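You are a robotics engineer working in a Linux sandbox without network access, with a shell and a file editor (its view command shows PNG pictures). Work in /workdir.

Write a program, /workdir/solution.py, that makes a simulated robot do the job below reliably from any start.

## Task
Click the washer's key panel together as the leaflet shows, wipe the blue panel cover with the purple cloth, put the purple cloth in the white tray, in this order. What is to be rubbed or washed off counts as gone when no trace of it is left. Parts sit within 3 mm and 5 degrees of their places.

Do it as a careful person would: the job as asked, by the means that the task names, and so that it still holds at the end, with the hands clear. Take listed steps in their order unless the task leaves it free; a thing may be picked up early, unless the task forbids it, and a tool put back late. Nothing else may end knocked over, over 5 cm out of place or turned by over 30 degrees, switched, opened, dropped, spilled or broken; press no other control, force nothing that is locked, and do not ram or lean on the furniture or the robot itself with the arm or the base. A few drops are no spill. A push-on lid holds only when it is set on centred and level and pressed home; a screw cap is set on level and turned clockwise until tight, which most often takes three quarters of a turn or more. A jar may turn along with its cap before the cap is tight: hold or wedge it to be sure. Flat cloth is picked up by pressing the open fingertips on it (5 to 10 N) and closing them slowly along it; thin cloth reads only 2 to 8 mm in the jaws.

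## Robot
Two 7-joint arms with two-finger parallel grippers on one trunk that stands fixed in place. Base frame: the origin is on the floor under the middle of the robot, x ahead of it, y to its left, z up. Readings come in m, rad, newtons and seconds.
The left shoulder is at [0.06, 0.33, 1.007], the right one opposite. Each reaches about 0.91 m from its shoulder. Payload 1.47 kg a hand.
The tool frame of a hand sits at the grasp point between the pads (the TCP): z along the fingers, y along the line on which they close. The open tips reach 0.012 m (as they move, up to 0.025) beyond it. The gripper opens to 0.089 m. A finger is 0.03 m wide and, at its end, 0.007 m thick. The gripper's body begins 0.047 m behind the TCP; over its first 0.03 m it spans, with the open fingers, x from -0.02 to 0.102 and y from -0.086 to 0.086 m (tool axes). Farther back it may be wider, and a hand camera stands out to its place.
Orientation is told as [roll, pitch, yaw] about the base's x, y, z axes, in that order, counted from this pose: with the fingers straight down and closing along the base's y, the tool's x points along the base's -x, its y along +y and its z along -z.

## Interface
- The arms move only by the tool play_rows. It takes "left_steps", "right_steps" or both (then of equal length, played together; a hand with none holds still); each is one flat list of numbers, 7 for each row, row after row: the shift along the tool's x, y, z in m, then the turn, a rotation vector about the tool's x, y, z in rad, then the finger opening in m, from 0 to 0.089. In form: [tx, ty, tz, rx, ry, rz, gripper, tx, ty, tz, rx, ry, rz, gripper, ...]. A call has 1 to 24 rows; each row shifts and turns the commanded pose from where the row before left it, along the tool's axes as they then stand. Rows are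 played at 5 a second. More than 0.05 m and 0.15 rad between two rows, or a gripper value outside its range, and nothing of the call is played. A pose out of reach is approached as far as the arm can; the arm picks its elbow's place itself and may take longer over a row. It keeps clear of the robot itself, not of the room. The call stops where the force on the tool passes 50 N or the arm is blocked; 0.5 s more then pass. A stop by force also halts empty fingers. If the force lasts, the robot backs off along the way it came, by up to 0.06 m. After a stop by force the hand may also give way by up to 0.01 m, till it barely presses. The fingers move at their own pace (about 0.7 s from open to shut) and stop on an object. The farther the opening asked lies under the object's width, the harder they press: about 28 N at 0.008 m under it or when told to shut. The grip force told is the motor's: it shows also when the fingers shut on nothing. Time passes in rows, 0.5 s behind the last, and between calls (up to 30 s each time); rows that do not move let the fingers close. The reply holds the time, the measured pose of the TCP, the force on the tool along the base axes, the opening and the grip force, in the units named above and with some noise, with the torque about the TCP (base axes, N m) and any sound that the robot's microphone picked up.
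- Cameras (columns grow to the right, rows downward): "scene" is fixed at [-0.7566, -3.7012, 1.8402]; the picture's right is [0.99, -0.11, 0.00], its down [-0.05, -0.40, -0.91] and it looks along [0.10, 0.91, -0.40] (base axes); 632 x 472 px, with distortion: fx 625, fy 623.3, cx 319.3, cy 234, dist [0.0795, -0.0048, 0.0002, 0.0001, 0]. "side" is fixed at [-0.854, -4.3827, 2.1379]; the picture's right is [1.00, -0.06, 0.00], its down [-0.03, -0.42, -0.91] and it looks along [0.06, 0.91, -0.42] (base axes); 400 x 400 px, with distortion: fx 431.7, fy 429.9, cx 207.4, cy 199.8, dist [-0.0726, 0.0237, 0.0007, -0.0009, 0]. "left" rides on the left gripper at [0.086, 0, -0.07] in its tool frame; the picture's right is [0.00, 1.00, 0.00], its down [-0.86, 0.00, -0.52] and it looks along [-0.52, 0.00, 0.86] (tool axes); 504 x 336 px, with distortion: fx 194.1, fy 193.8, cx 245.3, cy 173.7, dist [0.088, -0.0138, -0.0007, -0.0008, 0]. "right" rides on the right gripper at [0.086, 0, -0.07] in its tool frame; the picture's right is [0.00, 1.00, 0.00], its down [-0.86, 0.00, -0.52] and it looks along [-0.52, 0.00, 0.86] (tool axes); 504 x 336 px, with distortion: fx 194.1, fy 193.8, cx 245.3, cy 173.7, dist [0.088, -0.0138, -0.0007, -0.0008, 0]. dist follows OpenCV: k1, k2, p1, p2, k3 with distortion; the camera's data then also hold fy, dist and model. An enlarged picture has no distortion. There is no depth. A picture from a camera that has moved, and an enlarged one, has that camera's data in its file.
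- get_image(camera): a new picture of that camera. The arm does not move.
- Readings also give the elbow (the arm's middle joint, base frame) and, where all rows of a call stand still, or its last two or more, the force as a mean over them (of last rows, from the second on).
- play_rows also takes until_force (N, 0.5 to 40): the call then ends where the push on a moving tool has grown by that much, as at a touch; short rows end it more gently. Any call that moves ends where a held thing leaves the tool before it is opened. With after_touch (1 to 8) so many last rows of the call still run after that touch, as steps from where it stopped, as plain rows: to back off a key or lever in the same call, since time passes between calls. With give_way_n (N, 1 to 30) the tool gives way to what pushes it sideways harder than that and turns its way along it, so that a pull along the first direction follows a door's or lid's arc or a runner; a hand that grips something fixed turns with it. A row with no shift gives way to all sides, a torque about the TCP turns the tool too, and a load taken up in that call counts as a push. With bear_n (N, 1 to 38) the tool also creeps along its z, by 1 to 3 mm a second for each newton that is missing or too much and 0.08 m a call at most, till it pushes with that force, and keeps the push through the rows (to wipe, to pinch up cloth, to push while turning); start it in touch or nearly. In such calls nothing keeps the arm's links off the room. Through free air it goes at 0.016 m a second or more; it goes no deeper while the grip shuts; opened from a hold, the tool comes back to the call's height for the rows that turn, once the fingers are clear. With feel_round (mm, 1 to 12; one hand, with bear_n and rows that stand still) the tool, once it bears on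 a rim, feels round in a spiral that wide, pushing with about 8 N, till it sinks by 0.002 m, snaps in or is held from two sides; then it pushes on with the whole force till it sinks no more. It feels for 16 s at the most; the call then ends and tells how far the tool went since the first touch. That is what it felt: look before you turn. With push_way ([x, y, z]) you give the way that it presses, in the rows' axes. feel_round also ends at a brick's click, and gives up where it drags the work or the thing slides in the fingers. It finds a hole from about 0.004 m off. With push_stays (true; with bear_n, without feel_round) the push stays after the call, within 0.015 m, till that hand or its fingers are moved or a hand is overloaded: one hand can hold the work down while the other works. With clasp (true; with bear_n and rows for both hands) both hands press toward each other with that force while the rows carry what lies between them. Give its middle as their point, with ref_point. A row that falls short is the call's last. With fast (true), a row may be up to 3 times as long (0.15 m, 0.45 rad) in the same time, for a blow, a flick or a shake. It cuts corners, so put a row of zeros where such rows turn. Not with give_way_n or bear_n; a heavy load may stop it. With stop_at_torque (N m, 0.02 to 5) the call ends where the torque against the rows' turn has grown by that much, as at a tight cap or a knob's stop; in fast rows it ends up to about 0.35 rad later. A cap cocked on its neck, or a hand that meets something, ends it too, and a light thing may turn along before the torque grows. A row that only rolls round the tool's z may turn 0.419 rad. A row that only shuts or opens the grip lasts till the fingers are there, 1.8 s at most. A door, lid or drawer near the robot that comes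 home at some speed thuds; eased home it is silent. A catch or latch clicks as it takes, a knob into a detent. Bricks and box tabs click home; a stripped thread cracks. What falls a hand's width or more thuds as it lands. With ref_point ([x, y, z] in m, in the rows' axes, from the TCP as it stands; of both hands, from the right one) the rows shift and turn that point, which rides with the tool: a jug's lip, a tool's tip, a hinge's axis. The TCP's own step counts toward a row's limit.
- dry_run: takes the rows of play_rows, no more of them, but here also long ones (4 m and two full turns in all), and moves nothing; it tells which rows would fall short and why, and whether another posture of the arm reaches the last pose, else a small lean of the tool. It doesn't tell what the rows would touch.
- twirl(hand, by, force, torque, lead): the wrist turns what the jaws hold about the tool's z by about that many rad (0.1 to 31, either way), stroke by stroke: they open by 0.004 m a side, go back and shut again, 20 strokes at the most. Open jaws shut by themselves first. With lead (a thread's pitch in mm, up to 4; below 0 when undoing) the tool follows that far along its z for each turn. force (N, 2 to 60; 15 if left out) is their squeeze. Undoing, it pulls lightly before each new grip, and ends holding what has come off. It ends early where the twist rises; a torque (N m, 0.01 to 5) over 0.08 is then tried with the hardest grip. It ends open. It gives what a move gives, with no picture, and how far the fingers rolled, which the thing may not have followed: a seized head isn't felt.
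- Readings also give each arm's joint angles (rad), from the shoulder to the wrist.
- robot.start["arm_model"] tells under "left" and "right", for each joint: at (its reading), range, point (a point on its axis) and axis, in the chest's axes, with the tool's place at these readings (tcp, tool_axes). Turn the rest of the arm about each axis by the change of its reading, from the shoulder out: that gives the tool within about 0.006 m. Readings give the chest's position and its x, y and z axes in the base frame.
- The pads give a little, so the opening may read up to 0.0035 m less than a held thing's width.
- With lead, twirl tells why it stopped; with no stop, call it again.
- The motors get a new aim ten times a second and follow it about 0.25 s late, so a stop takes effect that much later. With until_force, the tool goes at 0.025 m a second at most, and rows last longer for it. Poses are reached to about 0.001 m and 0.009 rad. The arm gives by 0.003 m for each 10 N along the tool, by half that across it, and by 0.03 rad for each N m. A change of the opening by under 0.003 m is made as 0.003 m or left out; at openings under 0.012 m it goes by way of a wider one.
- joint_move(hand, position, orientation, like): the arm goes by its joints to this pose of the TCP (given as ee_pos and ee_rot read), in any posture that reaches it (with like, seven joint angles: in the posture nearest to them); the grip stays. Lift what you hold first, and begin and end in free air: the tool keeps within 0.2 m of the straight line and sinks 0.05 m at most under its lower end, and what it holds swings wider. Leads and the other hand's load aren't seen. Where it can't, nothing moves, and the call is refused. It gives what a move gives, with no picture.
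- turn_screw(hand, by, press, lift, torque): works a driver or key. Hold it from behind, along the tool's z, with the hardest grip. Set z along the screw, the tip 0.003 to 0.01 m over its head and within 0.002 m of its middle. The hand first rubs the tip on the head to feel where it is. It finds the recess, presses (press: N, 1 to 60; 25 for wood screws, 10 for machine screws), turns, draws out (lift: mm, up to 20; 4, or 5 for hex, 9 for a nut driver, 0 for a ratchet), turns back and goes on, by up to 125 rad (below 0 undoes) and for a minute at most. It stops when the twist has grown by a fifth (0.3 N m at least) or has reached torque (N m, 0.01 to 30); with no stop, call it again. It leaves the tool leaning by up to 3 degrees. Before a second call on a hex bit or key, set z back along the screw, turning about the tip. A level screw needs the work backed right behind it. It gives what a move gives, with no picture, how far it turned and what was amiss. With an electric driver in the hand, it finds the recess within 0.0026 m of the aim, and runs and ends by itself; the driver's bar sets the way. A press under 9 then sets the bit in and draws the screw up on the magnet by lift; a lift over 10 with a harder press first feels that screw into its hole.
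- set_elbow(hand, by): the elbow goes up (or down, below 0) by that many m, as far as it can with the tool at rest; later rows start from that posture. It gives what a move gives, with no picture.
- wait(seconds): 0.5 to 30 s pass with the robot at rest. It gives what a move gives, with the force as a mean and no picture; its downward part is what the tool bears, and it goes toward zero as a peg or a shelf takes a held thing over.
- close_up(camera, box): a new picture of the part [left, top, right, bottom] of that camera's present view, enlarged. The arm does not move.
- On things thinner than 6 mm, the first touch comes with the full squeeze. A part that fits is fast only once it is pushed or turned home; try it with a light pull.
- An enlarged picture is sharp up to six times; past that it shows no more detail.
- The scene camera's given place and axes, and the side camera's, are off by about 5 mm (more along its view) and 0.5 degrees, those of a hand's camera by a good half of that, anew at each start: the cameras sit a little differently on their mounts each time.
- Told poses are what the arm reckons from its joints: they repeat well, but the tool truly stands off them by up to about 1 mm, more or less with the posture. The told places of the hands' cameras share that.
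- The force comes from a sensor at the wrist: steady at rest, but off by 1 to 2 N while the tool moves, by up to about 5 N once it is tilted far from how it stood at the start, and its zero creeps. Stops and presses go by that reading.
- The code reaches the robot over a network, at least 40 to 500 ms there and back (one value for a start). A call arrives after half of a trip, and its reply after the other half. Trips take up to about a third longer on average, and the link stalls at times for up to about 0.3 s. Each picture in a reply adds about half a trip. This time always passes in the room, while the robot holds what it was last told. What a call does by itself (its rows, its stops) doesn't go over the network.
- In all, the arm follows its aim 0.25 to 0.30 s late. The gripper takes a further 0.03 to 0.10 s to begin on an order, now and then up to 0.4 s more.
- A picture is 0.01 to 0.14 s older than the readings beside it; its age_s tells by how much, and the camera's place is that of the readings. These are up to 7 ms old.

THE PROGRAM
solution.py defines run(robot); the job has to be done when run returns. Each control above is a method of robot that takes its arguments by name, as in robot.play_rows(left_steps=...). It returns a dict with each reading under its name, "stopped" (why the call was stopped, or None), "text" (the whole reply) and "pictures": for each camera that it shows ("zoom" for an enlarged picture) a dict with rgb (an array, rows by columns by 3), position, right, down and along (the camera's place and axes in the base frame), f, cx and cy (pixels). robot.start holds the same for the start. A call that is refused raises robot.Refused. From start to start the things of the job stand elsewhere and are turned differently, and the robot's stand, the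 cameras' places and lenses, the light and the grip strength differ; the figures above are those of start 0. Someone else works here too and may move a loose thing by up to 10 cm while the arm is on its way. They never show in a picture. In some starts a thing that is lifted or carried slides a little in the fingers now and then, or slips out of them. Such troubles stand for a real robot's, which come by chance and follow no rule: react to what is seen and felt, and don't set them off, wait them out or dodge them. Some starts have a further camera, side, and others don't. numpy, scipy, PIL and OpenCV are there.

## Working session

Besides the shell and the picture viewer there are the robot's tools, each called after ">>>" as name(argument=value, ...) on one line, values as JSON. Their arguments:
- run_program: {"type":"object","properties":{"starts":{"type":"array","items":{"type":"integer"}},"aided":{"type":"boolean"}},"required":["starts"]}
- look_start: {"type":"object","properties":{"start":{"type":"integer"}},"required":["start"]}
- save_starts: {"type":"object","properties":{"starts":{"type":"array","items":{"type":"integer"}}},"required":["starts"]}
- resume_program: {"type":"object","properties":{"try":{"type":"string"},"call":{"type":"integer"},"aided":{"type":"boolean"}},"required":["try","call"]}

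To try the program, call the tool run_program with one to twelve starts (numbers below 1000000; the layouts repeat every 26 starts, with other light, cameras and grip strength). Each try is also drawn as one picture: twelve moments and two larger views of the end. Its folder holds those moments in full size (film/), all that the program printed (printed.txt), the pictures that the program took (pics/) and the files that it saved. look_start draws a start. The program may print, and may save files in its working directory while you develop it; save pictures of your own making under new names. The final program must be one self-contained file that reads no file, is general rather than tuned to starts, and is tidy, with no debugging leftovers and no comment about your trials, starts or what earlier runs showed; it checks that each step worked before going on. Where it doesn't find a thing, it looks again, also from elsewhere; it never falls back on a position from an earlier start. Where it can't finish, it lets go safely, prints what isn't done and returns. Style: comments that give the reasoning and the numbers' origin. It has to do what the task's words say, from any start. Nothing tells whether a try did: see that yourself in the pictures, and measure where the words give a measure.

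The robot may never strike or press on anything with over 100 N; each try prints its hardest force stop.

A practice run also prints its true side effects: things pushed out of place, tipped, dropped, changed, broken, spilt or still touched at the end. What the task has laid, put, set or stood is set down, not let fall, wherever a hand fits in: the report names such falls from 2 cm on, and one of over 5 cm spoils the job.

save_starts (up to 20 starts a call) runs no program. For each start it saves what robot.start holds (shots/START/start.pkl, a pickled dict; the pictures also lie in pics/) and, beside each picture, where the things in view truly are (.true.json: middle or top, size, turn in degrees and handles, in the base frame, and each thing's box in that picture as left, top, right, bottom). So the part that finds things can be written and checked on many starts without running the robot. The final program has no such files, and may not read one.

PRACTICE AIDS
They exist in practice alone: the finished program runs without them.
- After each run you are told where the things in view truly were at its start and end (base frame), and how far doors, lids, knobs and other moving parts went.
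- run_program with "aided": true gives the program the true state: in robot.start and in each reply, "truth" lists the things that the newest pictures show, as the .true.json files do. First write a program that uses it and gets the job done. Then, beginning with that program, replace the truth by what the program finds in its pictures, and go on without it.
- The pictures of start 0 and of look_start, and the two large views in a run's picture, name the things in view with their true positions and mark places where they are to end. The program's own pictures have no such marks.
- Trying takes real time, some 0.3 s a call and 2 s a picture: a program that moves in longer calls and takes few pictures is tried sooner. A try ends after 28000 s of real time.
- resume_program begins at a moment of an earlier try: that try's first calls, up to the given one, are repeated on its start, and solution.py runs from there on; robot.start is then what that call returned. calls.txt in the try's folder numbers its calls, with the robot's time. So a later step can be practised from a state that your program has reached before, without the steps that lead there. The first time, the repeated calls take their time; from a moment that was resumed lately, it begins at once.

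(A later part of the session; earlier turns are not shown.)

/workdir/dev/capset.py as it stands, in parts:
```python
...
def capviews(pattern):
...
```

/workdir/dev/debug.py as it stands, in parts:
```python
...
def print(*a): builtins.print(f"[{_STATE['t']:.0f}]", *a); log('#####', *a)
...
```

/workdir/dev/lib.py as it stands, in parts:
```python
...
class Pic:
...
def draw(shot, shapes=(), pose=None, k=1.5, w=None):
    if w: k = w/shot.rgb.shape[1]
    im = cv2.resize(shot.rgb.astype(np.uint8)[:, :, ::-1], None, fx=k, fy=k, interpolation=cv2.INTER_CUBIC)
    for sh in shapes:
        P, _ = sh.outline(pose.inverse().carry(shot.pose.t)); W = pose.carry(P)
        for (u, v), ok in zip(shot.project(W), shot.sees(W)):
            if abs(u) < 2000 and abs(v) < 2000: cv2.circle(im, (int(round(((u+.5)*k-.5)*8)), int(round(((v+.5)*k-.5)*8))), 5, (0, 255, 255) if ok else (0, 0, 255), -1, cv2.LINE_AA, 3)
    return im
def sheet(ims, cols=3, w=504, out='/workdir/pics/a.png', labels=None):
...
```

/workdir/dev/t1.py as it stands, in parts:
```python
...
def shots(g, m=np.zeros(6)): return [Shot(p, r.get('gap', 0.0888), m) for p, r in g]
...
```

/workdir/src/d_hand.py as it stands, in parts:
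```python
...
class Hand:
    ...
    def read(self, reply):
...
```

```bash
cd /workdir && cat src/f_job.py
```

```text
# ------------------------------------------------------------------------------------ the job

TRIES = 12   # for each step

# Heights of the undersides when home: w of the shell, of the board, of the shell, of the cover.
BOARD_SEAT, DISPLAY_SEAT, COVER_SEAT, CAP_SEAT = 8.5, 2, 13.5, 3


def lower_into_seat(hand, grip, shapes, hover, entered, reaches=(5, 3, 1.5, 0.8)):
    """Line the held part up at the hover pose and lower it till it is `entered` mm under it.

    The fits have about 0.6 mm of play. A part that stops short stands on a rim or a pin: it is
    rubbed round till it drops in, and else lifted and lined up anew.
    """
    part = hand.part
    ends = np.array([(-0.5, 0, 0), (0.5, 0, 0)]) * part.size[0] * MM

    def sunk():
        return -hover.place_of(hand.holding().t)[2]

    for _ in range(3):
        for looks in range(4):
            find_in_hand(hand, shapes, grip, hand.look_at(part, hand.holding()), reaches)
            off = hand.holding().carry(ends) - hover.carry(ends)
            if looks == 3 or norm(off[:, :2], axis=1).max() < 0.7 * MM and abs(off[:, 2]).max() < 1.5 * MM:
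                break
            if norm(turn_of(hand.tool_for(hover).R.T @ (hover.R @ grip.R))) > 8 * DEG:
                raise Trouble(f"the {part.name} has turned in the fingers")
            hand.nudge(hand.tool_for(hover))
        hand.touch((entered + 8) * MM)
        if sunk() < entered:
            hand.wiggle(2 * MM, 0.5 * DEG)
            hand.touch((entered + 8 - sunk()) * MM)
        if sunk() >= entered:
            return hand.release(grip.release)
        hand.rise(sunk() * MM, 0.004)
    raise Trouble(f"the {part.name} does not go into its seat")


def carry(hand, *goals):
    """Lift the held part straight to the height of the first goal, and take it through them."""
    tools = [hand.tool_for(goal) for goal in goals]
    hand.move(hand.aim.shifted(UP * max(tools[0].t[2] - hand.aim.t[2], 0.012)), *tools, step=0.02)


class Room:
    """How much bare table there is round a point, from one picture."""

    def __init__(self, shot, height, *ignored):
        self.plan = Plan(shot, height)
        self.clear = self.plan.room(*ignored)

    @staticmethod
    def round(hand, point):
        hand.travel(hand.view_of(np.array([*point[:2], hand.table]), 0.3))
        return Room(hand.look()[0], hand.table)

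    def at(self, points, enough):
        """Up to 1 if all points are `enough` away from anything; below 0, the share that are blocked."""
        clear = self.clear[self.plan.cells(points)]
        return min(clear.min() / enough, 1) - (clear == 0).mean()

    def under(self, pose, half_length, half_width):
        u, v = np.meshgrid(np.linspace(-1, 1, 15) * half_length, np.linspace(-1, 1, 9) * half_width)
        return self.at(pose.carry(np.column_stack([u.ravel(), v.ravel(), 0 * u.ravel()]) * MM), 0.012)

    def for_fingers(self, tool, opening):
        """Only what of the fingers comes lower than a cap's top counts."""
        points = tool.carry(np.array([(x, side * (opening / 2 + y), tip_reach(opening) - z)
                                      for x in np.linspace(-0.015, 0.015, 7) for y in (0.002, 0.007)
                                      for z in (0, 0.01, 0.02) for side in (1, -1)]))
        low = points[:, 2] < self.plan.points[0, 0, 2] + 0.012
        return self.at(points[low], 0.004) if low.any() else 1


def slide_clear(hand, part, pose):
    """Slide a long part 30 mm: off what it leans on, else toward the side with more room."""
    room = Room.round(hand, pose.t)
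    level = pose.levelled()

    def merit(side):
        beside = level.moved(v=side * (part.size[1] / 2 + 25))
        downhill = -side * pose.R[2, 1] if pose.slant > 8 * DEG else 0
        return downhill, room.under(beside, part.size[0] / 2, 15) - 3 * beside.t[0]   # nearer is better

    way = max((1, -1), key=merit) * 0.03 * level.R[:, 1]
    hand.drag(pose.at(*part.top), attitude(0, 30 * DEG), 0, way)
    hand.rise(0.02)


def rests_in(pose, seat, proud, angle):
    """Whether a part is in its seat, at most so many mm too high and degrees askew."""
    u, v, w = seat.place_of(pose.t)
    return np.hypot(u, v) < 2.5 and -3 < w < proud and pose.near(seat, 1, angle * DEG)


class Job:
    def __init__(self, robot):
        self.robot = robot
        self.left, self.right = Hand(robot, "left"), Hand(robot, "right")
        self.left.other, self.right.other = self.right, self.left
        self.shell = self.board = self.display = self.cover = self.tray = None   # as last seen
        self.missed = None   # where the fingers have just failed to take a part
        self.mishaps = 0     # in the present step

    def insist(self, step, *args):
        """Do a step. Each one begins by looking, so after a mishap it can simply start over."""
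        for self.mishaps in range(TRIES):
            try:
                return step(*args)
            except (Trouble, self.robot.Refused) as trouble:
                print(f"  {trouble}")
                for hand in (self.left, self.right):
                    hand.withdraw()
        raise Trouble(f"{TRIES} tries have failed")

    def prepare(self):
        for hand in (self.left, self.right):
            hand.face_forward()
        for hand in (self.left, self.right):
            self.insist(calibrate, hand)

    def pick_up(self, hand, pose, grip):
        """Take a long part. If the fingers cannot get round it where it lies, slide it clear."""
        ways = [way for way in (pose, pose.levelled()) if hand.spare_reach(grip.tool(way)) > -3 * MM]
        if not ways or self.missed and pose.near(self.missed, 0.015):
            self.missed = None
            slide_clear(hand, grip.part, pose)
            raise Trouble(f"the {grip.part.name} had to be slid clear first")
        self.missed = pose
        hand.take(ways[0], grip)
        self.missed = None

    def measure_shell(self):
        """The shell has a millimetre of play in its jig, so it is measured anew for each part."""
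        hand, stance = self.left, from_above(self.left, SHELL, 0.18)
        if not self.shell:
            self.shell = find(hand, SHELL, stance).levelled()
            return
        hand.travel(stance(self.shell))
        fit = Fit(SHELL.shapes, self.shell, hand.look_at(SHELL, self.shell), LEVEL, (3, 1.5, 0.8))
        if fit.sure:   # else a part lies on it
            self.shell = fit.pose.levelled()

    # ---- the board

    def fit_board(self):
        hand = self.left
        self.measure_shell()
        seat = self.shell.moved(w=BOARD_SEAT)
        board = find(hand, BOARD, BOARD_GRIP.stance)
        if not rests_in(board, seat, 2.5, 1.5):
            self.pick_up(hand, board, BOARD_GRIP)
            hover = self.shell.moved(w=28)   # 4 mm over the rim
            carry(hand, hover.moved(w=5), hover)
            lower_into_seat(hand, BOARD_GRIP, BOARD_BUT_RELAY, hover, 15)   # on the pins it has sunk 7
            board = find(hand, BOARD, BOARD_GRIP.stance, seat)
            if not rests_in(board, seat, 2.5, 1.5):
                raise Trouble("the board does not lie down on its pins")
        self.board = board.levelled()

    # ---- the display

    def for_left_hand(self, display):
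        """Whether the left hand can take the display, or at least slide it within the jig."""
        if not display:
            return False
        u, v, _ = self.shell.place_of(display.t)
        return u < 0 and abs(v) < 60 or self.left.spare_reach(DISPLAY_GRIP.stance(display)) > 0

    def hand_over_display(self):
        """Only the left hand reaches the header: the right one lays the display where both reach."""
        hand = self.right
        room = Room.round(hand, self.shell.at(100, -140))
        self.display = display = find(hand, DISPLAY, from_above(hand, DISPLAY, 0.17), self.display)
        if self.for_left_hand(display):
            return
        # Far out, the hand has to tilt and point away from the shoulder. It may then come down
        # askew, with the jaws wider: closing, they turn the light display straight.
        ways = [(display.turned(UP * skew * DEG), Grip(DISPLAY, heading, tilt, (-6 * np.cos(heading * DEG), 0, 2),
                                                       45 + abs(skew)), abs(skew) + abs(tilt - 8) / 2)
                for heading in (180, 0) for skew in (0, -15, 15, -30, 30, -42, 42) for tilt in (0, 10, 20, 32, 45)]
        pose, grip, _ = max(ways, key=lambda way: (min(hand.spare_reach(way[1].tool(way[0])), 0.008), -way[2]))

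        def merit(spot):
            free = room.under(spot, 55, 32)
            left = min(self.left.spare_reach(DISPLAY_GRIP.stance(spot)), 0.015)
            return (min(hand.spare_reach(grip.tool(spot)), 0.012), min(free, 0),
                    100 * left + free - 2 * norm(spot.t - self.shell.t) - abs(spot.yaw - self.shell.yaw))

        spot = max((Pose.flat(x, y, hand.table, self.shell.yaw + swing * DEG) for x in np.arange(0.55, 0.73, 0.01)
                    for y in np.arange(-0.3, 0.06, 0.02) for swing in (0, -12, 12, 25)), key=merit)
        hand.travel(hand.lifted(grip.tool(pose), 0.09), grip.opening)
        self.pick_up(hand, pose, grip)
        corner = np.minimum([spot.t[0], display.t[1]], self.shell.at(260, -90)[:2])   # round the shell's end
        carry(hand, Pose.flat(*corner, hand.table + 0.03, spot.yaw), spot.moved(w=30), spot.moved(w=10))
        hand.set_down(grip.release)
        self.display = spot

    def measure_header(self):
        """Where the display belongs. The board has some play, so it is measured round its header."""
        hand = self.left
        hand.travel(DISPLAY_GRIP.stance(self.board.moved(HEADER - 30, 0, 8)))
        shots = hand.look(self.board.carry(rectangle(HEADER, 0, 130, 60, 8)))
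        board = Fit(BOARD.shapes, self.board, shots, LEVEL, (3, 1.5, 0.8))
        if board.sure:   # else the display lies on it
            self.board = board.pose.levelled()
        return self.board.moved(HEADER, 0, DISPLAY_SEAT)

    def see_display(self):
        guess, self.display = self.display, None   # if this hand does not find it, the other looks next
        self.display = find(self.left, DISPLAY, DISPLAY_GRIP.stance, guess)
        return self.display

    def fit_display(self):
        hand = self.left
        for _ in range(3):   # from far out it may take two moves
            if not self.for_left_hand(self.display):
                self.hand_over_display()
        seat = self.measure_header()
        u, v, w = seat.place_of(self.see_display().at(w=12))
        if abs(u) > 60 or abs(v) > 18 or w > 24 or abs(wrap(self.display.yaw - seat.yaw)) > 20 * DEG:
            self.pick_up(hand, self.display, DISPLAY_GRIP)
            hover, self.display = seat.moved(w=17), seat   # 3 mm over the shell's rim
            carry(hand, hover.moved(w=5), hover)
            lower_into_seat(hand, DISPLAY_GRIP, DIGITS, hover, 12.8)   # 11 on the header, 14 to 15 over it
            hand.rise(0.0065, 0.002)
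            hand.jaws(DISPLAY_GRIP.opening)   # just over the rim, in case it still clings to the pads
            self.see_display()
        top, R = seat.at(*DISPLAY.top), seat.R @ DISPLAY_GRIP.R
        if not (rests_in(self.display, seat, 4, 4) and hand.press_home(top, R, (8, 14, 18, 22, 26))):   # up to 22 N
            # In the shell there is no room for the fingers beside it. Draw it across the header
            # till that drops into its socket; 2 mm more make up for the arm's give.
            way = (seat.t - self.display.t) * [1, 1, 0]
            hand.drag(self.display.at(*DISPLAY.top), seat.R @ attitude(90 * DEG, 30 * DEG), 0.05,
                      way + 2 * MM * unit(way), wrap(seat.yaw - self.display.yaw))
            hand.wiggle(2 * MM, DEG)
            hand.rise(0.02)
            raise Trouble("the display lay beside its header and had to be slid on")
        if not rests_in(self.see_display(), seat, 3, 4):
            raise Trouble("the display is not seen on its header")

    # ---- the cover

    def fit_cover(self):
        hand = self.left
        self.measure_shell()
        seat = self.shell.moved(w=COVER_SEAT)
        self.cover = find(hand, COVER, COVER_GRIP.stance, self.cover)
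        if not rests_in(self.cover, seat, 5, 1.5):
            self.pick_up(hand, self.cover, COVER_GRIP)
            hover = self.shell.moved(w=29)   # the display stands about level with the rim, at 24
            carry(hand, hover.moved(w=5), hover)
            self.cover = seat
            lower_into_seat(hand, COVER_GRIP, COVER.shapes, hover, 10)
        if not hand.press_home(seat.at(*COVER.top), seat.R @ COVER_GRIP.R, (8, 15, 19, 23, 27, 31)):   # takes up to 24 N
            raise Trouble("the cover does not snap on")
        self.cover = find(hand, COVER, COVER_GRIP.stance, seat)
        if not rests_in(self.cover, seat, 2.5, 1):
            raise Trouble("the cover does not sit on the shell")

    # ---- the caps

    def measure_cover(self, shots, hole):
        """Fit the cover by its outline and the holes that are still empty."""
        shapes = COVER.shapes[:1] + COVER.shapes[1 + hole:]
        fit = Fit(shapes, self.cover, shots, (3, 3, 1, 0.2, 0.2, 0.3), (4, 2, 1.2, 0.8))
        if fit.share < 0.5:
            raise Trouble("the cover is not seen on the shell")
        self.cover = fit.pose.levelled()

    def caps_in_holes(self, hole):
        """For each hole, whether a cap of the right colour stands in it; and the wide picture.
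        Round a cap's top the colour scores 0.8 or more, in an empty hole 0.2 or less."""
        hand = self.right
        hand.travel(hand.view_of(self.cover.at(90, 0, 14), 0.2))
        shots = hand.look_at(COVER, self.cover)
        self.measure_cover(shots, hole)
        rings = [self.cover.carry(circle(u, 0, 15, CAP_SEAT + 19))[None] for u in KEYS]
        return [part.colour(shots[1].colours(ring)).mean() > 0.6 for part, ring in zip(CAPS, rings)], shots[0]

    def cap_leads(self, hole, overview):
        """Places where a loose cap may be. After a mishap it may have fallen on or near the panel."""
        hand, part, top = self.right, CAPS[hole], self.cover.at(w=14)[2]
        if self.mishaps:
            for lead in sight(part, overview, top, 8):
                u, v, _ = self.cover.place_of(lead.t)
                if -10 < u < 190 and abs(v) < 30 and all(np.hypot(u - key, v) > 13 for key in KEYS[:hole]):
                    yield lead
        for shot in chain([overview] if self.mishaps else [], survey(hand)):
            for lead in sight(part, shot, hand.table, 10):
                ray = lead.at(w=part.face) - shot.pose.t
                u, v, _ = self.cover.place_of(shot.pose.t + ray * (top + 0.008 - shot.pose.t[2]) / ray[2])
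                if (abs(u) > 190 or abs(v) > 28) and lead.t[0] < 0.9:   # not the panel, nor the leaflet
                    yield lead

    def move_cap(self, cap, room):
        """One move toward a cap that stands upright in the open.

        A cap that lies is first laid across the robot's view. There the hand, facing left, can
        tilt from -18 to 60 degrees without the wrist flipping, and so rolls it by nearly a quarter
        turn; let go, it settles the rest of the way. One that is upside down is rolled twice.
        """
        hand, middle, dome = self.right, cap.at(w=10), cap.R[:, 2]
        lying = abs(dome[2]) < 0.7
        axis = np.arctan2(dome[1], dome[0]) / DEG if lying else 0
        ways = []
        for swing in range(0, 360, 90 if lying else 30):
            heading = wrap((axis + swing) * DEG) / DEG
            last = 0 if lying and swing % 180 else 90   # taken by its ends, it is laid down facing ahead
            tilts = [(15, 15), (35, 35)]
            if last == 90 and abs(heading - 90) < 35 and abs(self.cover.place_of(middle)[1]) > 125:
                tilts += [(-18, 60), (60, -18)]
            for first, second in tilts:
                # The lowest edge goes to the table, and the pads reach 4 mm past the cap's middle.
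                grip = Grip(CAP, 0, first, ((4 - 10 * np.cos(first * DEG)) / np.sin(first * DEG), 0, 0), 32)
                pose = Pose.flat(*middle - 0.01 * UP, heading * DEG)
                roll = np.array([0, first - second, 0]) * DEG
                gain = (turn(roll) @ pose.R.T @ dome - dome)[2]
                merit = (min(hand.spare_reach(grip.tool(pose)), 0), min(room.for_fingers(grip.tool(pose), 0.032), 0.4),
                         round(gain, 1), min(hand.wrist_bend(grip.tool(pose)), 0.25), last, -abs(heading - 45))
                ways.append((merit, pose, grip, last, roll))
        ways.sort(key=lambda way: way[0], reverse=True)
        _, pose, grip, last, roll = ways[1 if self.missed and cap.near(self.missed, 0.02) else 0]
        room = Room.round(hand, self.cover.at(70, -170))
        spot = max((Pose.flat(*self.cover.at(u, v)[:2], hand.table, last * DEG)
                    for v in (-165, -180, -150, -195) for u in (70, 50, 90, 30, 110, 10)),
                   key=lambda spot: room.under(spot, 30, 30)).turned(roll, (0, 0, 10))
        hand.travel(hand.lifted(grip.tool(pose), 0.09), grip.opening)
        self.missed = cap
        hand.take(pose, grip)
        self.missed = None
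        high = spot.shifted(0.055 * UP)   # over the panel
        carry(hand, high, spot.shifted(0.01 * UP))
        hand.set_down(grip.opening)
        return Pose.flat(*spot.at(w=10)[:2], hand.table)

    def take_cap(self, hole, overview):
        hand, part = self.right, CAPS[hole]
        for lead in self.cap_leads(hole, overview):
            for _ in range(5):
                found = measure_cap(hand, part, lead)
                if not found:
                    break
                cap, shot = found
                room = Room(shot, hand.table + 0.01, cap.at(w=10), 0.018)

                def merit(way):
                    tool = CAP_GRIP.tool(way)
                    return (min(hand.spare_reach(tool), 0), room.for_fingers(tool, CAP_GRIP.opening),
                            min(hand.wrist_bend(tool), 0.25), -abs(way.yaw))

                way = max((Pose.flat(*cap.t, heading * DEG) for heading in range(-105, 91, 15)), key=merit)
                if cap.slant < 10 * DEG and min(merit(way)[:2]) >= 0 and not (self.missed and cap.near(self.missed, 0.01)):
                    self.missed = cap
                    hand.take(way, CAP_GRIP)
                    self.missed = None
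                    return
                print(f"  the {part.name} has to be set upright in the open first")
                lead = self.move_cap(cap, room)
        raise Trouble(f"no loose {part.name} is to be found")

    def insert_cap(self, hole):
        hand, u = self.right, KEYS[hole]
        # Straight in from the front, 8 mm over the cover, so it passes no fitted cap.
        carry(hand, Pose.flat(*self.cover.at(u, -85, 22)), Pose.flat(*self.cover.at(u, 0, 23)))
        shots = hand.look_at(CAP, hand.holding(), self.cover.carry(rectangle(u + 15, 0, 140, 70, 14)))
        self.measure_cover(shots[::2], hole)
        find_in_hand(hand, CAP.shapes, CAP_GRIP, shots[1:2], (2, 1.2, 0.6))
        hover = Pose.flat(*self.cover.at(u, 0, 17))
        hand.move(hand.tool_for(hover), step=0.006)

        def sunk():
            return hover.t[2] - hand.holding().t[2]

        # The fingertips are 1 mm over the cover after 10.5 mm; on the hole's rim it stops after 3.
        if hand.touch(10.5 * MM, step=0.0015) and sunk() < 6 * MM:
            hand.wiggle(2.5 * MM)
            hand.touch(10.5 * MM - sunk(), step=0.0015)
        if sunk() < 6 * MM:
            raise Trouble("the cap does not go into its hole")
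        hand.release(CAP_GRIP.release)
        hand.rise(0.022, 0.006)

    def fit_cap(self, hole):
        filled, overview = self.caps_in_holes(hole)
        if not filled[hole]:
            self.take_cap(hole, overview)
            self.insert_cap(hole)
        top = self.cover.at(KEYS[hole], 0, CAP_SEAT + 20)
        if not self.right.press_home(top, CAP_GRIP.R, (5, 9, 13, 17, 21, 25)):   # takes 8 to 12 N
            raise Trouble(f"the {CAPS[hole].name} does not snap")

    def check_caps(self):
        if not all(self.caps_in_holes(len(KEYS))[0]):
            raise Trouble("not all caps are seen in their holes")

    # ---- the cloth

    def take_cloth(self):
        """Pinch the cloth up near its middle, with both fingertips well on it and on one level."""
        hand = self.left
        plan, depth = find_cloth(hand)
        middle = plan.points[depth > 0].mean(0)
        tips = np.array([(u, v, 0) for u in (-15, 15) for v in (-33, 0, 33)]) * MM

        def merit(way):
            place, tilt = way
            u, v, _ = self.cover.place_of(place.carry(tips)).T
            on_cover, off_jig = (abs(v) < 26) & (abs(u + 97) < 90), (abs(v) > 55) | (abs(u) > 220)
            return (min(hand.spare_reach(fingers_at(place.t, attitude(place.yaw, tilt), 0)), 0.01),
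                    on_cover.all() or off_jig.all(),
                    min(depth[plan.cells(place.carry(tips))].min(), 0.025) - 0.3 * norm(place.t - middle) - 0.01 * tilt)

        place, tilt = max(((Pose.flat(*middle + (x, y, 0), heading * DEG), tilt * DEG)
                           for x in np.arange(-3, 4) * 0.015 for y in np.arange(-3, 4) * 0.015
                           for heading in range(-90, 76, 15) for tilt in (0, 15, 30, 45)), key=merit)
        hand.travel(fingers_at(place.t + 0.05 * UP, attitude(place.yaw, tilt), 0.06), 0.06)
        hand.pinch()

    def smudges(self):
        """Look at the window past the hanging cloth, and tell where (u, v) it is not clean."""
        hand = self.left
        for u, v in ((HEADER, -85), (HEADER - 90, 0), (HEADER, -120)):
            hand.travel(hand.view_of(self.cover.at(u, v, 14), 0.21, self.cover.yaw / DEG, 26))
            shots = hand.look(self.cover.carry(rectangle(HEADER, 0, 190, 70, 14)))
            fit = Fit(COVER.shapes[:1], self.cover, shots, (2, 2, 1, 0.2, 0.2, 0.3), (3, 1.5, 0.8))
            found = smudges_on(fit.pose, shots[1])
            if found is not None:
                return found
        raise Trouble("the cover's window is hidden")

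    def wipe(self):
        """Rub along the window's end of the cover. The cloth cleans a band of over 30 mm in two
        or three strokes; three lanes of four strokes leave a good margin for faint traces."""
        hand = self.left
        if not hand.part:
            self.take_cloth()
        R = attitude(self.cover.yaw + 25 * DEG, 25 * DEG)   # along the cover as nearly as the arm reaches

        def over(u, v, w):
            return fingers_at(self.cover.at(u, v, w), R, hand.gap)

        for newtons in (6, 8, 10, 10):
            hand.move(over(HEADER, 0, 110), over(HEADER, 0, 40), step=0.02)
            zero = hand.force
            if not hand.touch(0.03):
                raise Trouble("the cloth does not meet the cover")
            hand.play(hand.still(2))
            for v in (0, 0, 13, 13, -11, -11):
                hand.bear(newtons, np.r_[hand.force[:2], zero[2]])   # anew, as the cloth flattens
                stroke = [Pose(R, [*over(u, v, 0).t[:2], hand.aim.t[2]]) for u in (-170, -40, HEADER)]
                hand.play(hand.rows(*stroke, step=0.015))
            hand.rise(0.1, 0.02)
            if not len(self.smudges()):
                return
        print("Not done: something light still shows on the cover after four rounds of wiping.")

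    def stow_cloth(self):
        """Let the cloth's ends touch down in the tray, and lay the rest over toward the middle."""
        hand = self.left
        if not hand.part:
            self.take_cloth()
        tray = find(hand, TRAY, lambda pose: hand.view_of(pose.t - (0.02, 0.07, 0), 0.3), self.tray)
        self.tray = tray = Pose.flat(*tray.t, wrap(2 * tray.yaw) / 2)
        ways = [[fingers_at(tray.at(u, v + aside, w), attitude(0, tilt * DEG), hand.gap)
                 for v, w in ((28, 135), (28, 90), (-22, 35), (-22, 4))]
                for aside in (0, -12) for u in (-5, -25, -45) for tilt in (30, 40, 50)]
        way = max(ways, key=lambda way: min(0.005, *map(hand.spare_reach, way)))
        hand.move(*way[:3], step=0.015)
        if not hand.touch(0.04, 2):
            raise Trouble("the cloth does not meet the tray's floor")
        hand.release(0.045)
        hand.rise(0.08)
        plan, depth = find_cloth(hand, tray.t)
        fit = Fit(TRAY.shapes, tray, [plan.shot], LEVEL)
        if not fit.sure or (np.abs(fit.pose.place_of(plan.points[depth > 0])[:, :2]) > np.array(TRAY.size[:2]) / 2).any():
            raise Trouble("the cloth is not all in the tray")
        hand.park()


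def run(robot):
    job = Job(robot)
    steps = [("the board on its pins", job.fit_board), ("the display on its header", job.fit_display),
             ("the cover on the shell", job.fit_cover)]
    steps += [(f"the {cap.name} in hole {hole + 1}", job.fit_cap, hole) for hole, cap in enumerate(CAPS)]
    steps += [("the check of the caps", job.check_caps), ("the cover wiped", job.wipe),
              ("the cloth in the tray", job.stow_cloth)]
    try:
        job.prepare()
        while steps:
            job.insist(*steps[0][1:])
            print("Done:", steps.pop(0)[0])
    except (Trouble, robot.Refused) as trouble:
        print(f"Giving up: {trouble}. Not done: {', '.join(step[0] for step in steps)}.")
```

```bash
cd /workdir && for f in dev/debug.py dev/stress.py dev/plan1.py dev/resume.py dev/capset.py dev/t23.py dev/lib.py dev/pics.py dev/edit.py dev/lg.sh build.sh; do echo "=== $f"; cat $f; done; ls runs | tail -20; nproc
```

```text
=== dev/debug.py


# ======================= development wrapper (not part of the final program) =======================
import pickle, sys, os, builtins, traceback
np.set_printoptions(suppress=True, linewidth=200, precision=2)
_LOG = open('log.txt', 'w'); _STATE = dict(t=0, n=0, pic=0, truth=[], calls=0)
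def log(*a): print(f"{_STATE['calls']:4d} {_STATE['t']:6.1f}", *a, file=_LOG, flush=True) if False else builtins.print(f"{_STATE['calls']:4d} {_STATE['t']:6.1f}", *a, file=_LOG, flush=True)
def print(*a): builtins.print(f"[{_STATE['t']:.0f}]", *a); log('#####', *a)
def show(p): return f"{(p.t*1000).round(1)} {np.degrees(Rotation.from_matrix(p.R).as_euler('xyz')).round(1)}"
def _caller(skip=('play', 'send', '_send', 'move', '_play', '_fit', '_look', 'look_at', '<genexpr>', '<listcomp>', 'wrapped')):
    f = sys._getframe(2); names = []
    while f and len(names) < 2:
        if f.f_code.co_name not in skip: names.append(f.f_code.co_name)
        f = f.f_back
    return '<'.join(names)
_read0 = Hand.read
def _read(self, r):
    _read0(self, r); _STATE['t'] = r['time']; self.reply = r
    if r.get('truth'): _STATE['truth'] = r['truth']
Hand.read = _read
_play0 = Hand.send
def _play(self, rows, **k):
    who = _caller()
    try: return _play0(self, rows, **k)
    finally:
        notes = [(l[:17] if 'as much as' in l else l[:260]) for l in self.reply['text'].split('\n') if not l.startswith(('left_', 'right_', 'chest', 'time', 'head pan')) and 'joints allow' not in l]
        a = np.degrees(angles_of(self.pose.R)).round(1)
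        log(f"{self.side[0].upper()} {who} n={len(rows)} p={(self.pose.t*1000).round(1)} a={a} d={((self.pose.t-self.aim.t)*1000).round(1)} gap={self.gap*1000:.1f} F={self.force} q={np.array(self.reply[self.side+'_joint angles']).round(1)} e={self.reply[self.side+'_elbow'][1]:.2f}", *notes)
Hand.send = _play
_look0 = Hand.look
os.makedirs('shots', exist_ok=True)
def _look(self, *regions):
    shots = _look0(self, *regions); _STATE['pic'] += 1
    for s in shots: s.number = _STATE['pic']
    pickle.dump(dict(pics=[s.picture for s in shots], gap=self.gap, mount=(self.mount.R, self.mount.t), tint=self.tint, table=self.table, side=self.side, who=_caller(),
                     tool=(self.pose.R, self.pose.t), held=(self.held.R, self.held.t), part=self.part and self.part.name), open(f"shots/{_STATE['pic']:03d}.pkl", 'wb'))
    log(f"PIC {_STATE['pic']} {self.side} {_caller()}", [s.rgb.shape[:2] for s in shots[1:]])
    return shots
Hand.look = _look
_shot0 = Shot.__init__
def _shot(self, picture, *a): _shot0(self, picture, *a); self.picture = picture
Shot.__init__ = _shot
_fit0 = Fit.__init__
def _fit(self, shapes, start, shots, *a, **k):
    _fit0(self, shapes, start, shots, *a, **k)
    name = next((p.name for p in (SHELL, BOARD, DISPLAY, COVER, CAP, TRAY) if p.shapes is shapes), 'other').split()[-1]
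    log(f"   fit {name} {_caller()} {show(self.pose)} moved {show(start.inverse() @ self.pose)} share {self.share:.2f} lost {self.lost} n {self.count}")
Fit.__init__ = _fit
_mount0 = camera_mount
def camera_mount(s):
    m, c, miss = _mount0(s); log('MOUNT', show(m), 'cover', show(c), 'miss', round(miss, 2), len(s)); return m, c, miss
class _Enough(Exception): pass
class _Counted:
    def __init__(s, robot): s._r = robot
    def __getattr__(s, n):
        v = getattr(s._r, n)
        if n in ('start', 'Refused') or not callable(v): return v
        def wrapped(**k):
            _STATE['calls'] += 1
            if _STATE['calls'] > _STATE.get('limit', 650): raise _Enough()
            return v(**k)
        return wrapped
_insist0 = Job.insist
def _insist(self, step, *a):
    r = _insist0(self, step, *a)
    pickle.dump({k: (lambda v: ('pose', v.R, v.t) if isinstance(v, Pose) else v)(v) for k, v in
                 {**{k: v for k, v in self.__dict__.items() if not isinstance(v, Hand) and k != 'robot'},
                  **{f'{h.side}.{k}': getattr(h, k) for h in (self.left, self.right) for k in ('mount', 'tint', 'table', 'opening')}}.items()}, open(f"state_{_STATE['calls']}.pkl", 'wb'))
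    return r
Job.insist = _insist
_run0 = run
def run(robot):
    try: _run0(_Counted(robot))
    except _Enough: print('CUT OFF by the development wrapper')
=== dev/stress.py

# ---- staged drops (development only): open the fingers at a random row of a carrying move
import random as _random
_PLAN = {}
_send1 = Hand.send
def _send(self, rows, **k):
    key = self.part and (self.part.name.split()[-1] + ('R' if self.part is DISPLAY and self.side == 'right' else ''))
    if key and not k and not (key == 'cloth' and max(self.aim.t[2], (self.aim @ Pose(t=np.sum(rows, 0)[:3])).t[2]) < self.table + 0.088 and self.aim.t[1] < 0.28):
        _STATE.setdefault('rows', {}).setdefault(key, 0)
        moving = [i for i, r in enumerate(rows) if norm(r[:3]) > 1e-4]
        for i in moving:
            _STATE['rows'][key] += 1
            if _STATE['rows'][key] in _PLAN.get(key, ()):
                _send1(self, rows[:i + 1])
                _send1(self, [[0, 0, 0, 0, 0, 0, min(self.gap + (0.03 if key == 'cloth' else 0.007), 0.089)]] * 4)
                print('STAGED DROP', key, _STATE['rows'][key], show(self.pose))
                _send1(self, [[0, 0, 0, 0, 0, 0, 0]] * 4)
                self.stopped = 'the held thing left the tool'
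                return
    _send1(self, rows, **k)
Hand.send = _send
_insist1 = Job.insist
def _insist2(self, step, *a):
    r = _insist1(self, step, *a)
    log('ROWS', _STATE.get('rows')); return r
Job.insist = _insist2
def run(robot):
    rng = _random.Random(str(robot.start['left_ee_pos']))
    _PLAN.update(PLAN(rng)); print('plan', _PLAN); _STATE['limit'] = LIMIT
    try: _run0(_Counted(robot))
    except _Enough: print('CUT OFF by the development wrapper')
=== dev/plan1.py
LIMIT = 950
def PLAN(rng):
    return dict(board=[rng.randint(3, 12)], displayR=[rng.randint(3, 24)], display=[rng.randint(3, 13)], cover=[rng.randint(3, 15)],
                cap=[rng.randint(3, 60), rng.randint(61, 125)], cloth=[rng.randint(2, 80)])
=== dev/resume.py

# ---- resuming (development only)
def restore(robot, path):
    robot = _Counted(robot)
    robot._r.start.setdefault('stopped', None)
    job = Job(robot)
    for k, v in pickle.load(open('/workdir/runs/' + path, 'rb')).items():
        v = Pose(v[1], v[2]) if isinstance(v, tuple) and v and isinstance(v[0], str) and v[0] == 'pose' else v
        o = job
        if '.' in k: side, k = k.split('.'); o = getattr(job, side)
        if k != 'robot': setattr(o, k, v)
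    return job
def truth(word):
    return [(t.get('centre'), t.get('yaw'), t.get('tilt')) for t in _STATE['truth'] if word in t.get('name', '')]
=== dev/capset.py
exec(open('/workdir/dev/lib.py').read())
import re
def capviews(pattern):
    "(run, part, [pic numbers], lead) for each call of measure_cap"
    for run in sorted(glob.glob(f'/workdir/runs/{pattern}*')):
        run = run.split('/')[-1]; hole = 0; group = []; lines = open(R_(run)+'/log.txt').read().split('\n')
        for i, l in enumerate(lines):
            m = re.search(r'Done: the \w+ cap in hole (\d)', l)
            if m: hole = int(m.group(1))
            m = re.search(r'PIC (\d+) right measure_cap', l)
            if m:
                nfit = 0
                while 'fit ' in lines[i+1+nfit]: nfit += 1
                if nfit == 1 and group: group[2].append(int(m.group(1))); continue
                if group: yield group
                group = [run, CAPS[hole], [int(m.group(1))], None] if nfit > 1 else []
                if group: group[3] = Pose.flat(*np.array(re.search(r'\[([^\]]*)\]', lines[i+1]).group(1).split(), float)*MM)
        if group: yield group
class FakeHand(Hand):
    def __init__(s, run, pics):
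        s.pics = [Pic(run, n) for n in pics]; s.table = s.pics[0].table; s.shoulder = np.array([0.06, -0.33, 1.007]); s.side = 'right'; s.seen = []
    def travel(s, *a): pass
    def look_at(s, *a):
        p = s.pics[min(len(s.seen), len(s.pics)-1)]; s.seen.append(p); return p.shots
=== dev/t23.py
exec(open('/workdir/dev/capset.py').read())
ims, labels = [], []
for run, part, pics, lead in capviews('03[45]_'):
    if len(pics) < 2: continue
    h = FakeHand(run, pics); lead = Pose.flat(*lead.t[:2], h.table if lead.t[2] < 0.76 else lead.t[2])
    r = measure_cap(h, part, lead)
    if not r: print(run, pics, None); continue
    cap = r[0]; shot = h.seen[-1].shots[1]
    flipped = cap.R[:,2] @ (shot.pose.t - cap.at(w=10)) < 0
    c = cap.turned([np.pi*flipped,0,0], (0,0,10))
    g = np.stack(np.meshgrid(np.arange(-12,12.1,.25), np.arange(-12,12.1,.25), [20]), -1)[:,:,0]*MM
    L = shot.colours(c.carry(g))[...,0]
    s, rim = (shot.colours(c.carry(circle(0, 0, size, 20))[None])[..., 0].mean() for size in (3, 13))
    ang = np.degrees(np.arccos(unit(shot.pose.t - c.at(w=20)) @ c.R[:,2]))
    im = np.clip(128 + 128*(L - np.median(L)), 0, 255).astype(np.uint8); ims.append(cv2.cvtColor(im, cv2.COLOR_GRAY2BGR)); labels.append(f'{run[-2:]}/{pics[1]} {s-rim:.2f} {ang:.0f}')
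sheet(ims, 8, 200, labels=labels); print(len(ims))
=== dev/lib.py
import pickle, glob, time, sys, os
for f in sorted(glob.glob('/workdir/src/*.py')): exec(open(f).read())
np.set_printoptions(suppress=True, linewidth=220, precision=2)
def show(p): return f"{(p.t*1000).round(1)} {np.degrees(Rotation.from_matrix(p.R).as_euler('xyz')).round(1)}"
def R_(run): return glob.glob(f'/workdir/runs/{run}*')[0]
class Pic:
    def __init__(s, run, n):
        d = pickle.load(open(f'{R_(run)}/shots/{n:03d}.pkl', 'rb')); s.__dict__.update(d)
        s.shots = [Shot(p, d['gap'], Pose(*d['mount']), d['tint']) for p in d['pics']]
        s.tool, s.held = Pose(*d['tool']), Pose(*d['held']); s.expected = s.tool @ s.held
def features(shapes, pose, shots):
    out = {}
    for sh in shots:
        e = find_edges(shapes, pose, sh, 0.8*MM)
        if not e: continue
        miss = ((sh.project(pose.carry(e[0])) - e[1]) * e[2]).sum(1) / e[3]
        met = (e[4] > 0) & (abs(miss) < np.maximum(0.4*MM, 0.6/e[3]))
        for k in set(e[5]): out.setdefault(int(k), []).extend(zip(met[e[5] == k], miss[e[5] == k]*1000))
    return {k: (len(v), round(float(np.mean([a for a, b in v])), 2), round(float(np.median([b for a, b in v])), 2)) for k, v in sorted(out.items())}
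def draw(shot, shapes=(), pose=None, k=1.5, w=None):
    if w: k = w/shot.rgb.shape[1]
    im = cv2.resize(shot.rgb.astype(np.uint8)[:, :, ::-1], None, fx=k, fy=k, interpolation=cv2.INTER_CUBIC)
    for sh in shapes:
        P, _ = sh.outline(pose.inverse().carry(shot.pose.t)); W = pose.carry(P)
        for (u, v), ok in zip(shot.project(W), shot.sees(W)):
            if abs(u) < 2000 and abs(v) < 2000: cv2.circle(im, (int(round(((u+.5)*k-.5)*8)), int(round(((v+.5)*k-.5)*8))), 5, (0, 255, 255) if ok else (0, 0, 255), -1, cv2.LINE_AA, 3)
    return im
def sheet(ims, cols=3, w=504, out='/workdir/pics/a.png', labels=None):
    h = int(w*2/3); cs = []
    for i, im in enumerate(ims):
        k = min(w/im.shape[1], h/im.shape[0]); im = cv2.resize(im, None, fx=k, fy=k, interpolation=cv2.INTER_AREA if k < 1 else cv2.INTER_CUBIC)[:h, :w]
        c = np.zeros((h, w, 3), np.uint8); c[:im.shape[0], :im.shape[1]] = im
        if labels: cv2.putText(c, str(labels[i]), (4, 16), 0, 0.5, (0, 255, 255), 1)
        cs.append(c)
    while len(cs) % cols: cs.append(np.zeros_like(cs[0]))
    cv2.imwrite(out, np.vstack([np.hstack(cs[i:i+cols]) for i in range(0, len(cs), cols)]))
=== dev/pics.py
"pics.py RUN N[.k] ... [cols=3] [w=504]: contact sheet of the program's pictures"
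exec(open('/workdir/dev/lib.py').read())
opt = dict(a.split('=') for a in sys.argv[1:] if '=' in a); args = [a for a in sys.argv[1:] if '=' not in a]; ims = []; labels = []
for a in args:
    if 'start' in a: run = a; continue
    n, _, k = a.partition('.'); p = Pic(run, int(n))
    for i, s in enumerate(p.shots):
        if k == '' or int(k) == i: ims.append(draw(s, k=1)); labels.append(f'{run[-6:]} {n}.{i} {p.who}')
sheet(ims, int(opt.get('cols', 3)), int(opt.get('w', 504)), labels=labels)
=== dev/edit.py
def sub(p, *pairs):
    p = '/workdir/src/' + p + '.py'; s = open(p).read()
    for a, b in pairs:
        assert s.count(a) == 1, (p, s.count(a), a)
        s = s.replace(a, b)
    open(p, 'w').write(s)
def between(p, a, b, new):
    p = '/workdir/src/' + p + '.py'; s = open(p).read()
    i = s.index(a); j = s.index(b, i) if b else len(s)
    open(p, 'w').write(s[:i] + new + s[j:])
=== dev/lg.sh
#!/bin/bash
# lg.sh RUN FROM TO [width]: the log between two robot times, fits of searches left out
awk -v a=$2 -v b=$3 '$2>=a && $2<=b' /workdir/runs/$1*/log.txt | grep -v "refine<search" | awk '/find_in_hand/{n++; if(n>3) next} !/find_in_hand/{n=0} {print}' | sed 's/  */ /g; s/\[ /[/g; s/ q=\[[^]]*\]//; s/ (right hand)//; s/ (left hand)//' | cut -c1-${4:-210}
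=== build.sh
#!/bin/bash
# build.sh [extra files...]: concatenate the source parts into solution.py
cd /workdir; cat src/*.py "$@" > solution.py; python -m py_compile solution.py && echo built $(wc -l < solution.py) lines
033_start52
033_start53
033_start54
033_start55
034_start46
034_start50
034_start52
034_start53
034_start54
034_start55
035_start56
035_start57
035_start58
035_start59
035_start60
035_start61
035_start62
035_start63
035_start64
035_start65
2
```

```bash
cd /workdir && python dev/pics.py 035_start62 95 96.1 035_start65 115 116.1 cols=3 w=504
```

```text
(no output)
```

View /workdir/pics/a.png

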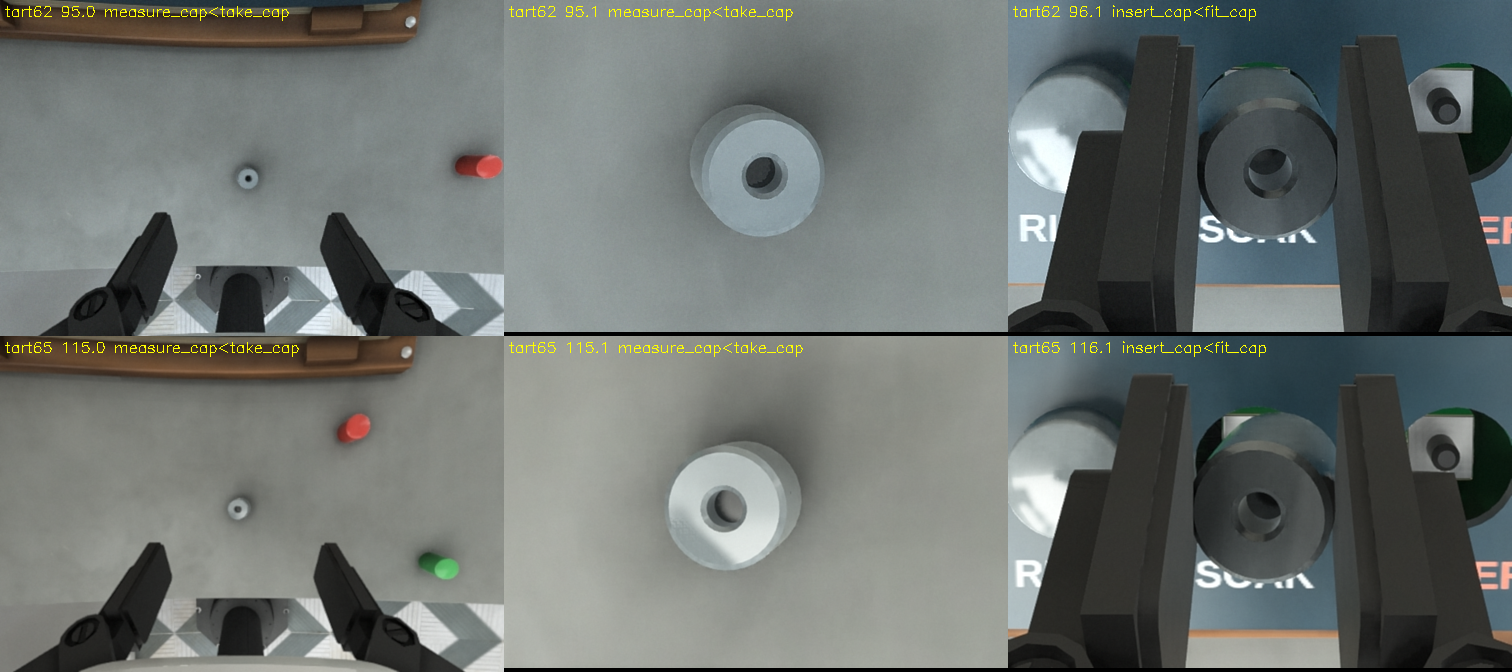

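```bash
cd /workdir && grep -n -A18 "PIC 95 " runs/035_start62/log.txt | cut -c1-200; grep -n -A16 "PIC 115 " runs/035_start65/log.txt | cut -c1-200
```

```text
1007: 481  907.3 PIC 95 right measure_cap<take_cap [(332, 504)]
1008- 481  907.3    fit other measure_cap<take_cap [591.7 -21.  724. ] [-0. -0.  0.] moved [ -2.3  -1.  -17. ] [-0. -0.  0.] share 0.86 lost 0 n 83
1009- 481  907.3    fit other measure_cap<take_cap [581.8 -17.9 734.6] [-175.    87.8  175. ] moved [16.4  2.1 -2.2] [10.1  2.2  0.2] share 0.49 lost 0 n 46
1010- 481  907.3    fit other measure_cap<take_cap [581.5 -24.5 732.3] [-179.5   87.7 -150.5] moved [18.7  2.4 -3.1] [1.1 2.3 0. ] share 0.49 lost 0 n 45
1011- 481  907.3    fit other measure_cap<take_cap [587.  -28.6 739.7] [-178.2   89.6 -121.7] moved [11.3  1.8 -0.9] [3.5 0.4 0. ] share 0.54 lost 0 n 49
1012- 481  907.3    fit other measure_cap<take_cap [592.2 -29.4 745. ] [-179.2   89.6  -90.8] moved [6.  1.8 0.6] [1.5 0.4 0. ] share 0.47 lost 0 n 44
1013- 481  907.3    fit other measure_cap<take_cap [597.8 -28.1 740.8] [ -5.3  89.8 125.3] moved [10.2  0.8  1.1] [-10.5  -0.2   0. ] share 0.47 lost 0 n 48
1014- 481  907.3    fit other measure_cap<take_cap [599.7 -26.7 739. ] [  2.6  88.7 147.4] moved [12.   2.9  1.7] [ 5.2 -1.3 -0.1] share 0.45 lost 0 n 48
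1015- 481  907.3    fit other measure_cap<take_cap [601.3 -21.8 738.5] [  5.4  88.6 174.5] moved [12.5  1.8  2.7] [10.9 -1.4 -0.1] share 0.49 lost 0 n 49
1016- 481  907.3    fit other measure_cap<take_cap [599.1 -15.4 734.7] [   0.6   88.3 -150.6] moved [16.3 -1.5  3.3] [ 1.2 -1.7 -0. ] share 0.50 lost 0 n 51
1017- 481  907.3    fit other measure_cap<take_cap [597.8 -11.6 742.5] [   0.8   89.2 -120.8] moved [ 8.5 -0.9  0.8] [ 1.5 -0.8 -0. ] share 0.54 lost 0 n 53
1018- 481  907.3    fit other measure_cap<take_cap [592.6 -10.2 744.1] [-179.1   89.2   89. ] moved [ 6.9 -1.4  0.2] [1.9 0.8 0. ] share 0.57 lost 0 n 54
1019- 481  907.3    fit other measure_cap<take_cap [585.8 -12.9 740.3] [177.1  89.6 122.9] moved [10.7 -3.6 -0.2] [-5.9  0.4 -0. ] share 0.54 lost 0 n 49
1020- 481  907.3    fit other measure_cap<take_cap [584.3 -15.9 738.8] [-177.5   89.3  147.6] moved [12.2 -1.3 -0.4] [4.9 0.7 0. ] share 0.53 lost 0 n 50
1021- 482  909.7 R take<take_cap n=4 p=[590.7 -21.2 802. ] a=[-0.  24.1  0.2] d=[-0.5 -0.2 -0.4] gap=32.0 F=[-0.1 -0.6 -0.1] q=[ 0.6  0.5 -0.1  2.  -0.5  0.3  1. ] e=-0.22
1022- 483  911.5 R touch<take n=6 p=[591.4 -21.2 778.3] a=[ 0.  24.1  0.1] d=[ 0.5 -0.1  0.1] gap=31.5 F=[-0.1 -0.6  0. ] q=[ 0.6  0.6 -0.1  2.  -0.6  0.3  1.1] e=-0.21
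1023- 484  912.5 R take<take_cap n=2 p=[591.3 -21.2 778.4] a=[ 0.  24.1  0.2] d=[ 0.4 -0.1  0.2] gap=31.5 F=[-0.1 -0.6 -0.1] q=[ 0.6  0.6 -0.1  2.  -0.6  0.3  1.1] e=-0.21
1024- 485  914.4 R jaws<take n=4 p=[591.  -21.3 777.9] a=[ 0.  24.1  0.2] d=[ 0.1 -0.2 -0.3] gap=20.0 F=[-0.2 -0.6  0.4] q=[ 0.6  0.6 -0.1  2.  -0.6  0.3  1.1] e=-0.21
1025- 486  918.6 R carry<insert_cap n=18 p=[759.  -50.9 827.1] a=[ 0.  24.1  0.2] d=[-0.3 -0.5 -0.1] gap=20.0 F=[-0.1 -0.7 -0.1] q=[ 0.4  0.9  0.   1.3 -0.3  0.6  0.6] e=-0.23
1040: 624 1150.0 PIC 115 right measure_cap<take_cap [(332, 504)]
1041- 624 1150.0    fit other measure_cap<take_cap [594.  -12.2 724.2] [0. 0. 0.] moved [ -2.    1.8 -16.7] [0. 0. 0.] share 0.84 lost 0 n 81
1042- 624 1150.0    fit other measure_cap<take_cap [583.7 -13.  735. ] [ 177.6   88.3 -177.6] moved [15.9  1.  -2.3] [-4.8  1.7 -0.1] share 0.41 lost 0 n 38
1043- 624 1150.0    fit other measure_cap<take_cap [584.9 -17.  731.1] [-179.    87.8 -151. ] moved [19.9  3.  -1.1] [2.1 2.2 0. ] share 0.51 lost 0 n 46
1044- 624 1150.0    fit other measure_cap<take_cap [589.2 -21.6 744.4] [-0.  89.8 59.9] moved [ 6.6  2.1 -0. ] [ 0.1 -0.2 -0. ] share 0.50 lost 0 n 45
1045- 624 1150.0    fit other measure_cap<take_cap [595.3 -23.4 745.6] [178.4  89.7 -88.4] moved [5.4 0.7 0.6] [-3.2  0.3 -0. ] share 0.41 lost 0 n 38
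1046- 624 1150.0    fit other measure_cap<take_cap [599.  -21.5 740. ] [  1.2  89.3 118.8] moved [11.   1.1  1.9] [ 2.5 -0.7 -0. ] share 0.50 lost 0 n 51
1047- 624 1150.0    fit other measure_cap<take_cap [602.7 -15.9 737.1] [ -3.9  87.9 153.9] moved [13.8 -1.7  3.2] [-7.8 -2.   0.1] share 0.47 lost 0 n 48
1048- 624 1150.0    fit other measure_cap<take_cap [603.4 -10.7 737.4] [  -4.5   88.9 -175.5] moved [13.5 -3.3  2.6] [-9.1 -1.1  0.1] share 0.45 lost 0 n 45
1049- 624 1150.0    fit other measure_cap<take_cap [603.1  -8.5 736. ] [   2.2   88.1 -152.2] moved [15.  -1.2  1.1] [ 4.3 -1.9 -0.1] share 0.57 lost 0 n 58
1050- 624 1150.0    fit other measure_cap<take_cap [600.4  -4.9 744.4] [   4.3   90.  -123.7] moved [ 6.6 -0.7 -0.1] [ 8. -0. -0.] share 0.43 lost 0 n 42
1051- 624 1150.0    fit other measure_cap<take_cap [593.7  -2.1 734.1] [179.9  88.7  90.1] moved [16.9 -2.3 -1.9] [-0.2  1.3 -0. ] share 0.34 lost 0 n 31
1052- 624 1150.0    fit other measure_cap<take_cap [589.1  -4.7 736.5] [179.4  88.5 120.6] moved [14.5 -1.3 -1.5] [-1.1  1.5 -0. ] share 0.52 lost 0 n 47
1053- 624 1150.0    fit other measure_cap<take_cap [584.   -8.5 732.5] [176.6  87.8 153.4] moved [18.5 -1.2 -3.1] [-6.8  2.2 -0.1] share 0.43 lost 0 n 40
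1054- 625 1152.2 R take<take_cap n=4 p=[592.7 -12.9 802.1] a=[-0.1 24.   0.1] d=[-0.8 -0.7 -0.3] gap=32.4 F=[-0.2 -0.2  0.3] q=[ 0.6  0.5 -0.1  1.9 -0.5  0.4  1. ] e=-0.22
1055- 626 1154.2 R touch<take n=6 p=[594.  -12.8 778. ] a=[-0.1 24.   0.2] d=[ 0.9 -0.3 -0.3] gap=32.4 F=[-0.3 -0.2  0.4] q=[ 0.7  0.6 -0.1  1.9 -0.5  0.3  1.1] e=-0.21
1056- 627 1155.4 R take<take_cap n=2 p=[593.7 -12.9 777.8] a=[-0.1 24.   0.1] d=[ 0.6 -0.4 -0.5] gap=32.4 F=[-0.4 -0.1  0.4] q=[ 0.7  0.6 -0.1  1.9 -0.5  0.3  1.1] e=-0.21
```

```bash
cd /workdir && cat > dev/t24.py <<'EOF'
exec(open('/workdir/dev/capset.py').read())
ims, labels = [], []
for run, part, pics, lead in capviews('03[345]_'):
    if len(pics) < 2: continue
    for n in pics[:2]:
        p = Pic(run, n); s = p.shots[1]; im = draw(s, k=1); h, w = im.shape[:2]
        ims.append(im[h//2-130:h//2+130, w//2-195:w//2+195]); labels.append(f'{run[-2:]}/{n}')
print(len(ims))
sheet(ims[:64], 8, 200, labels=labels)
EOF
python dev/t24.py
```

```text
84
```

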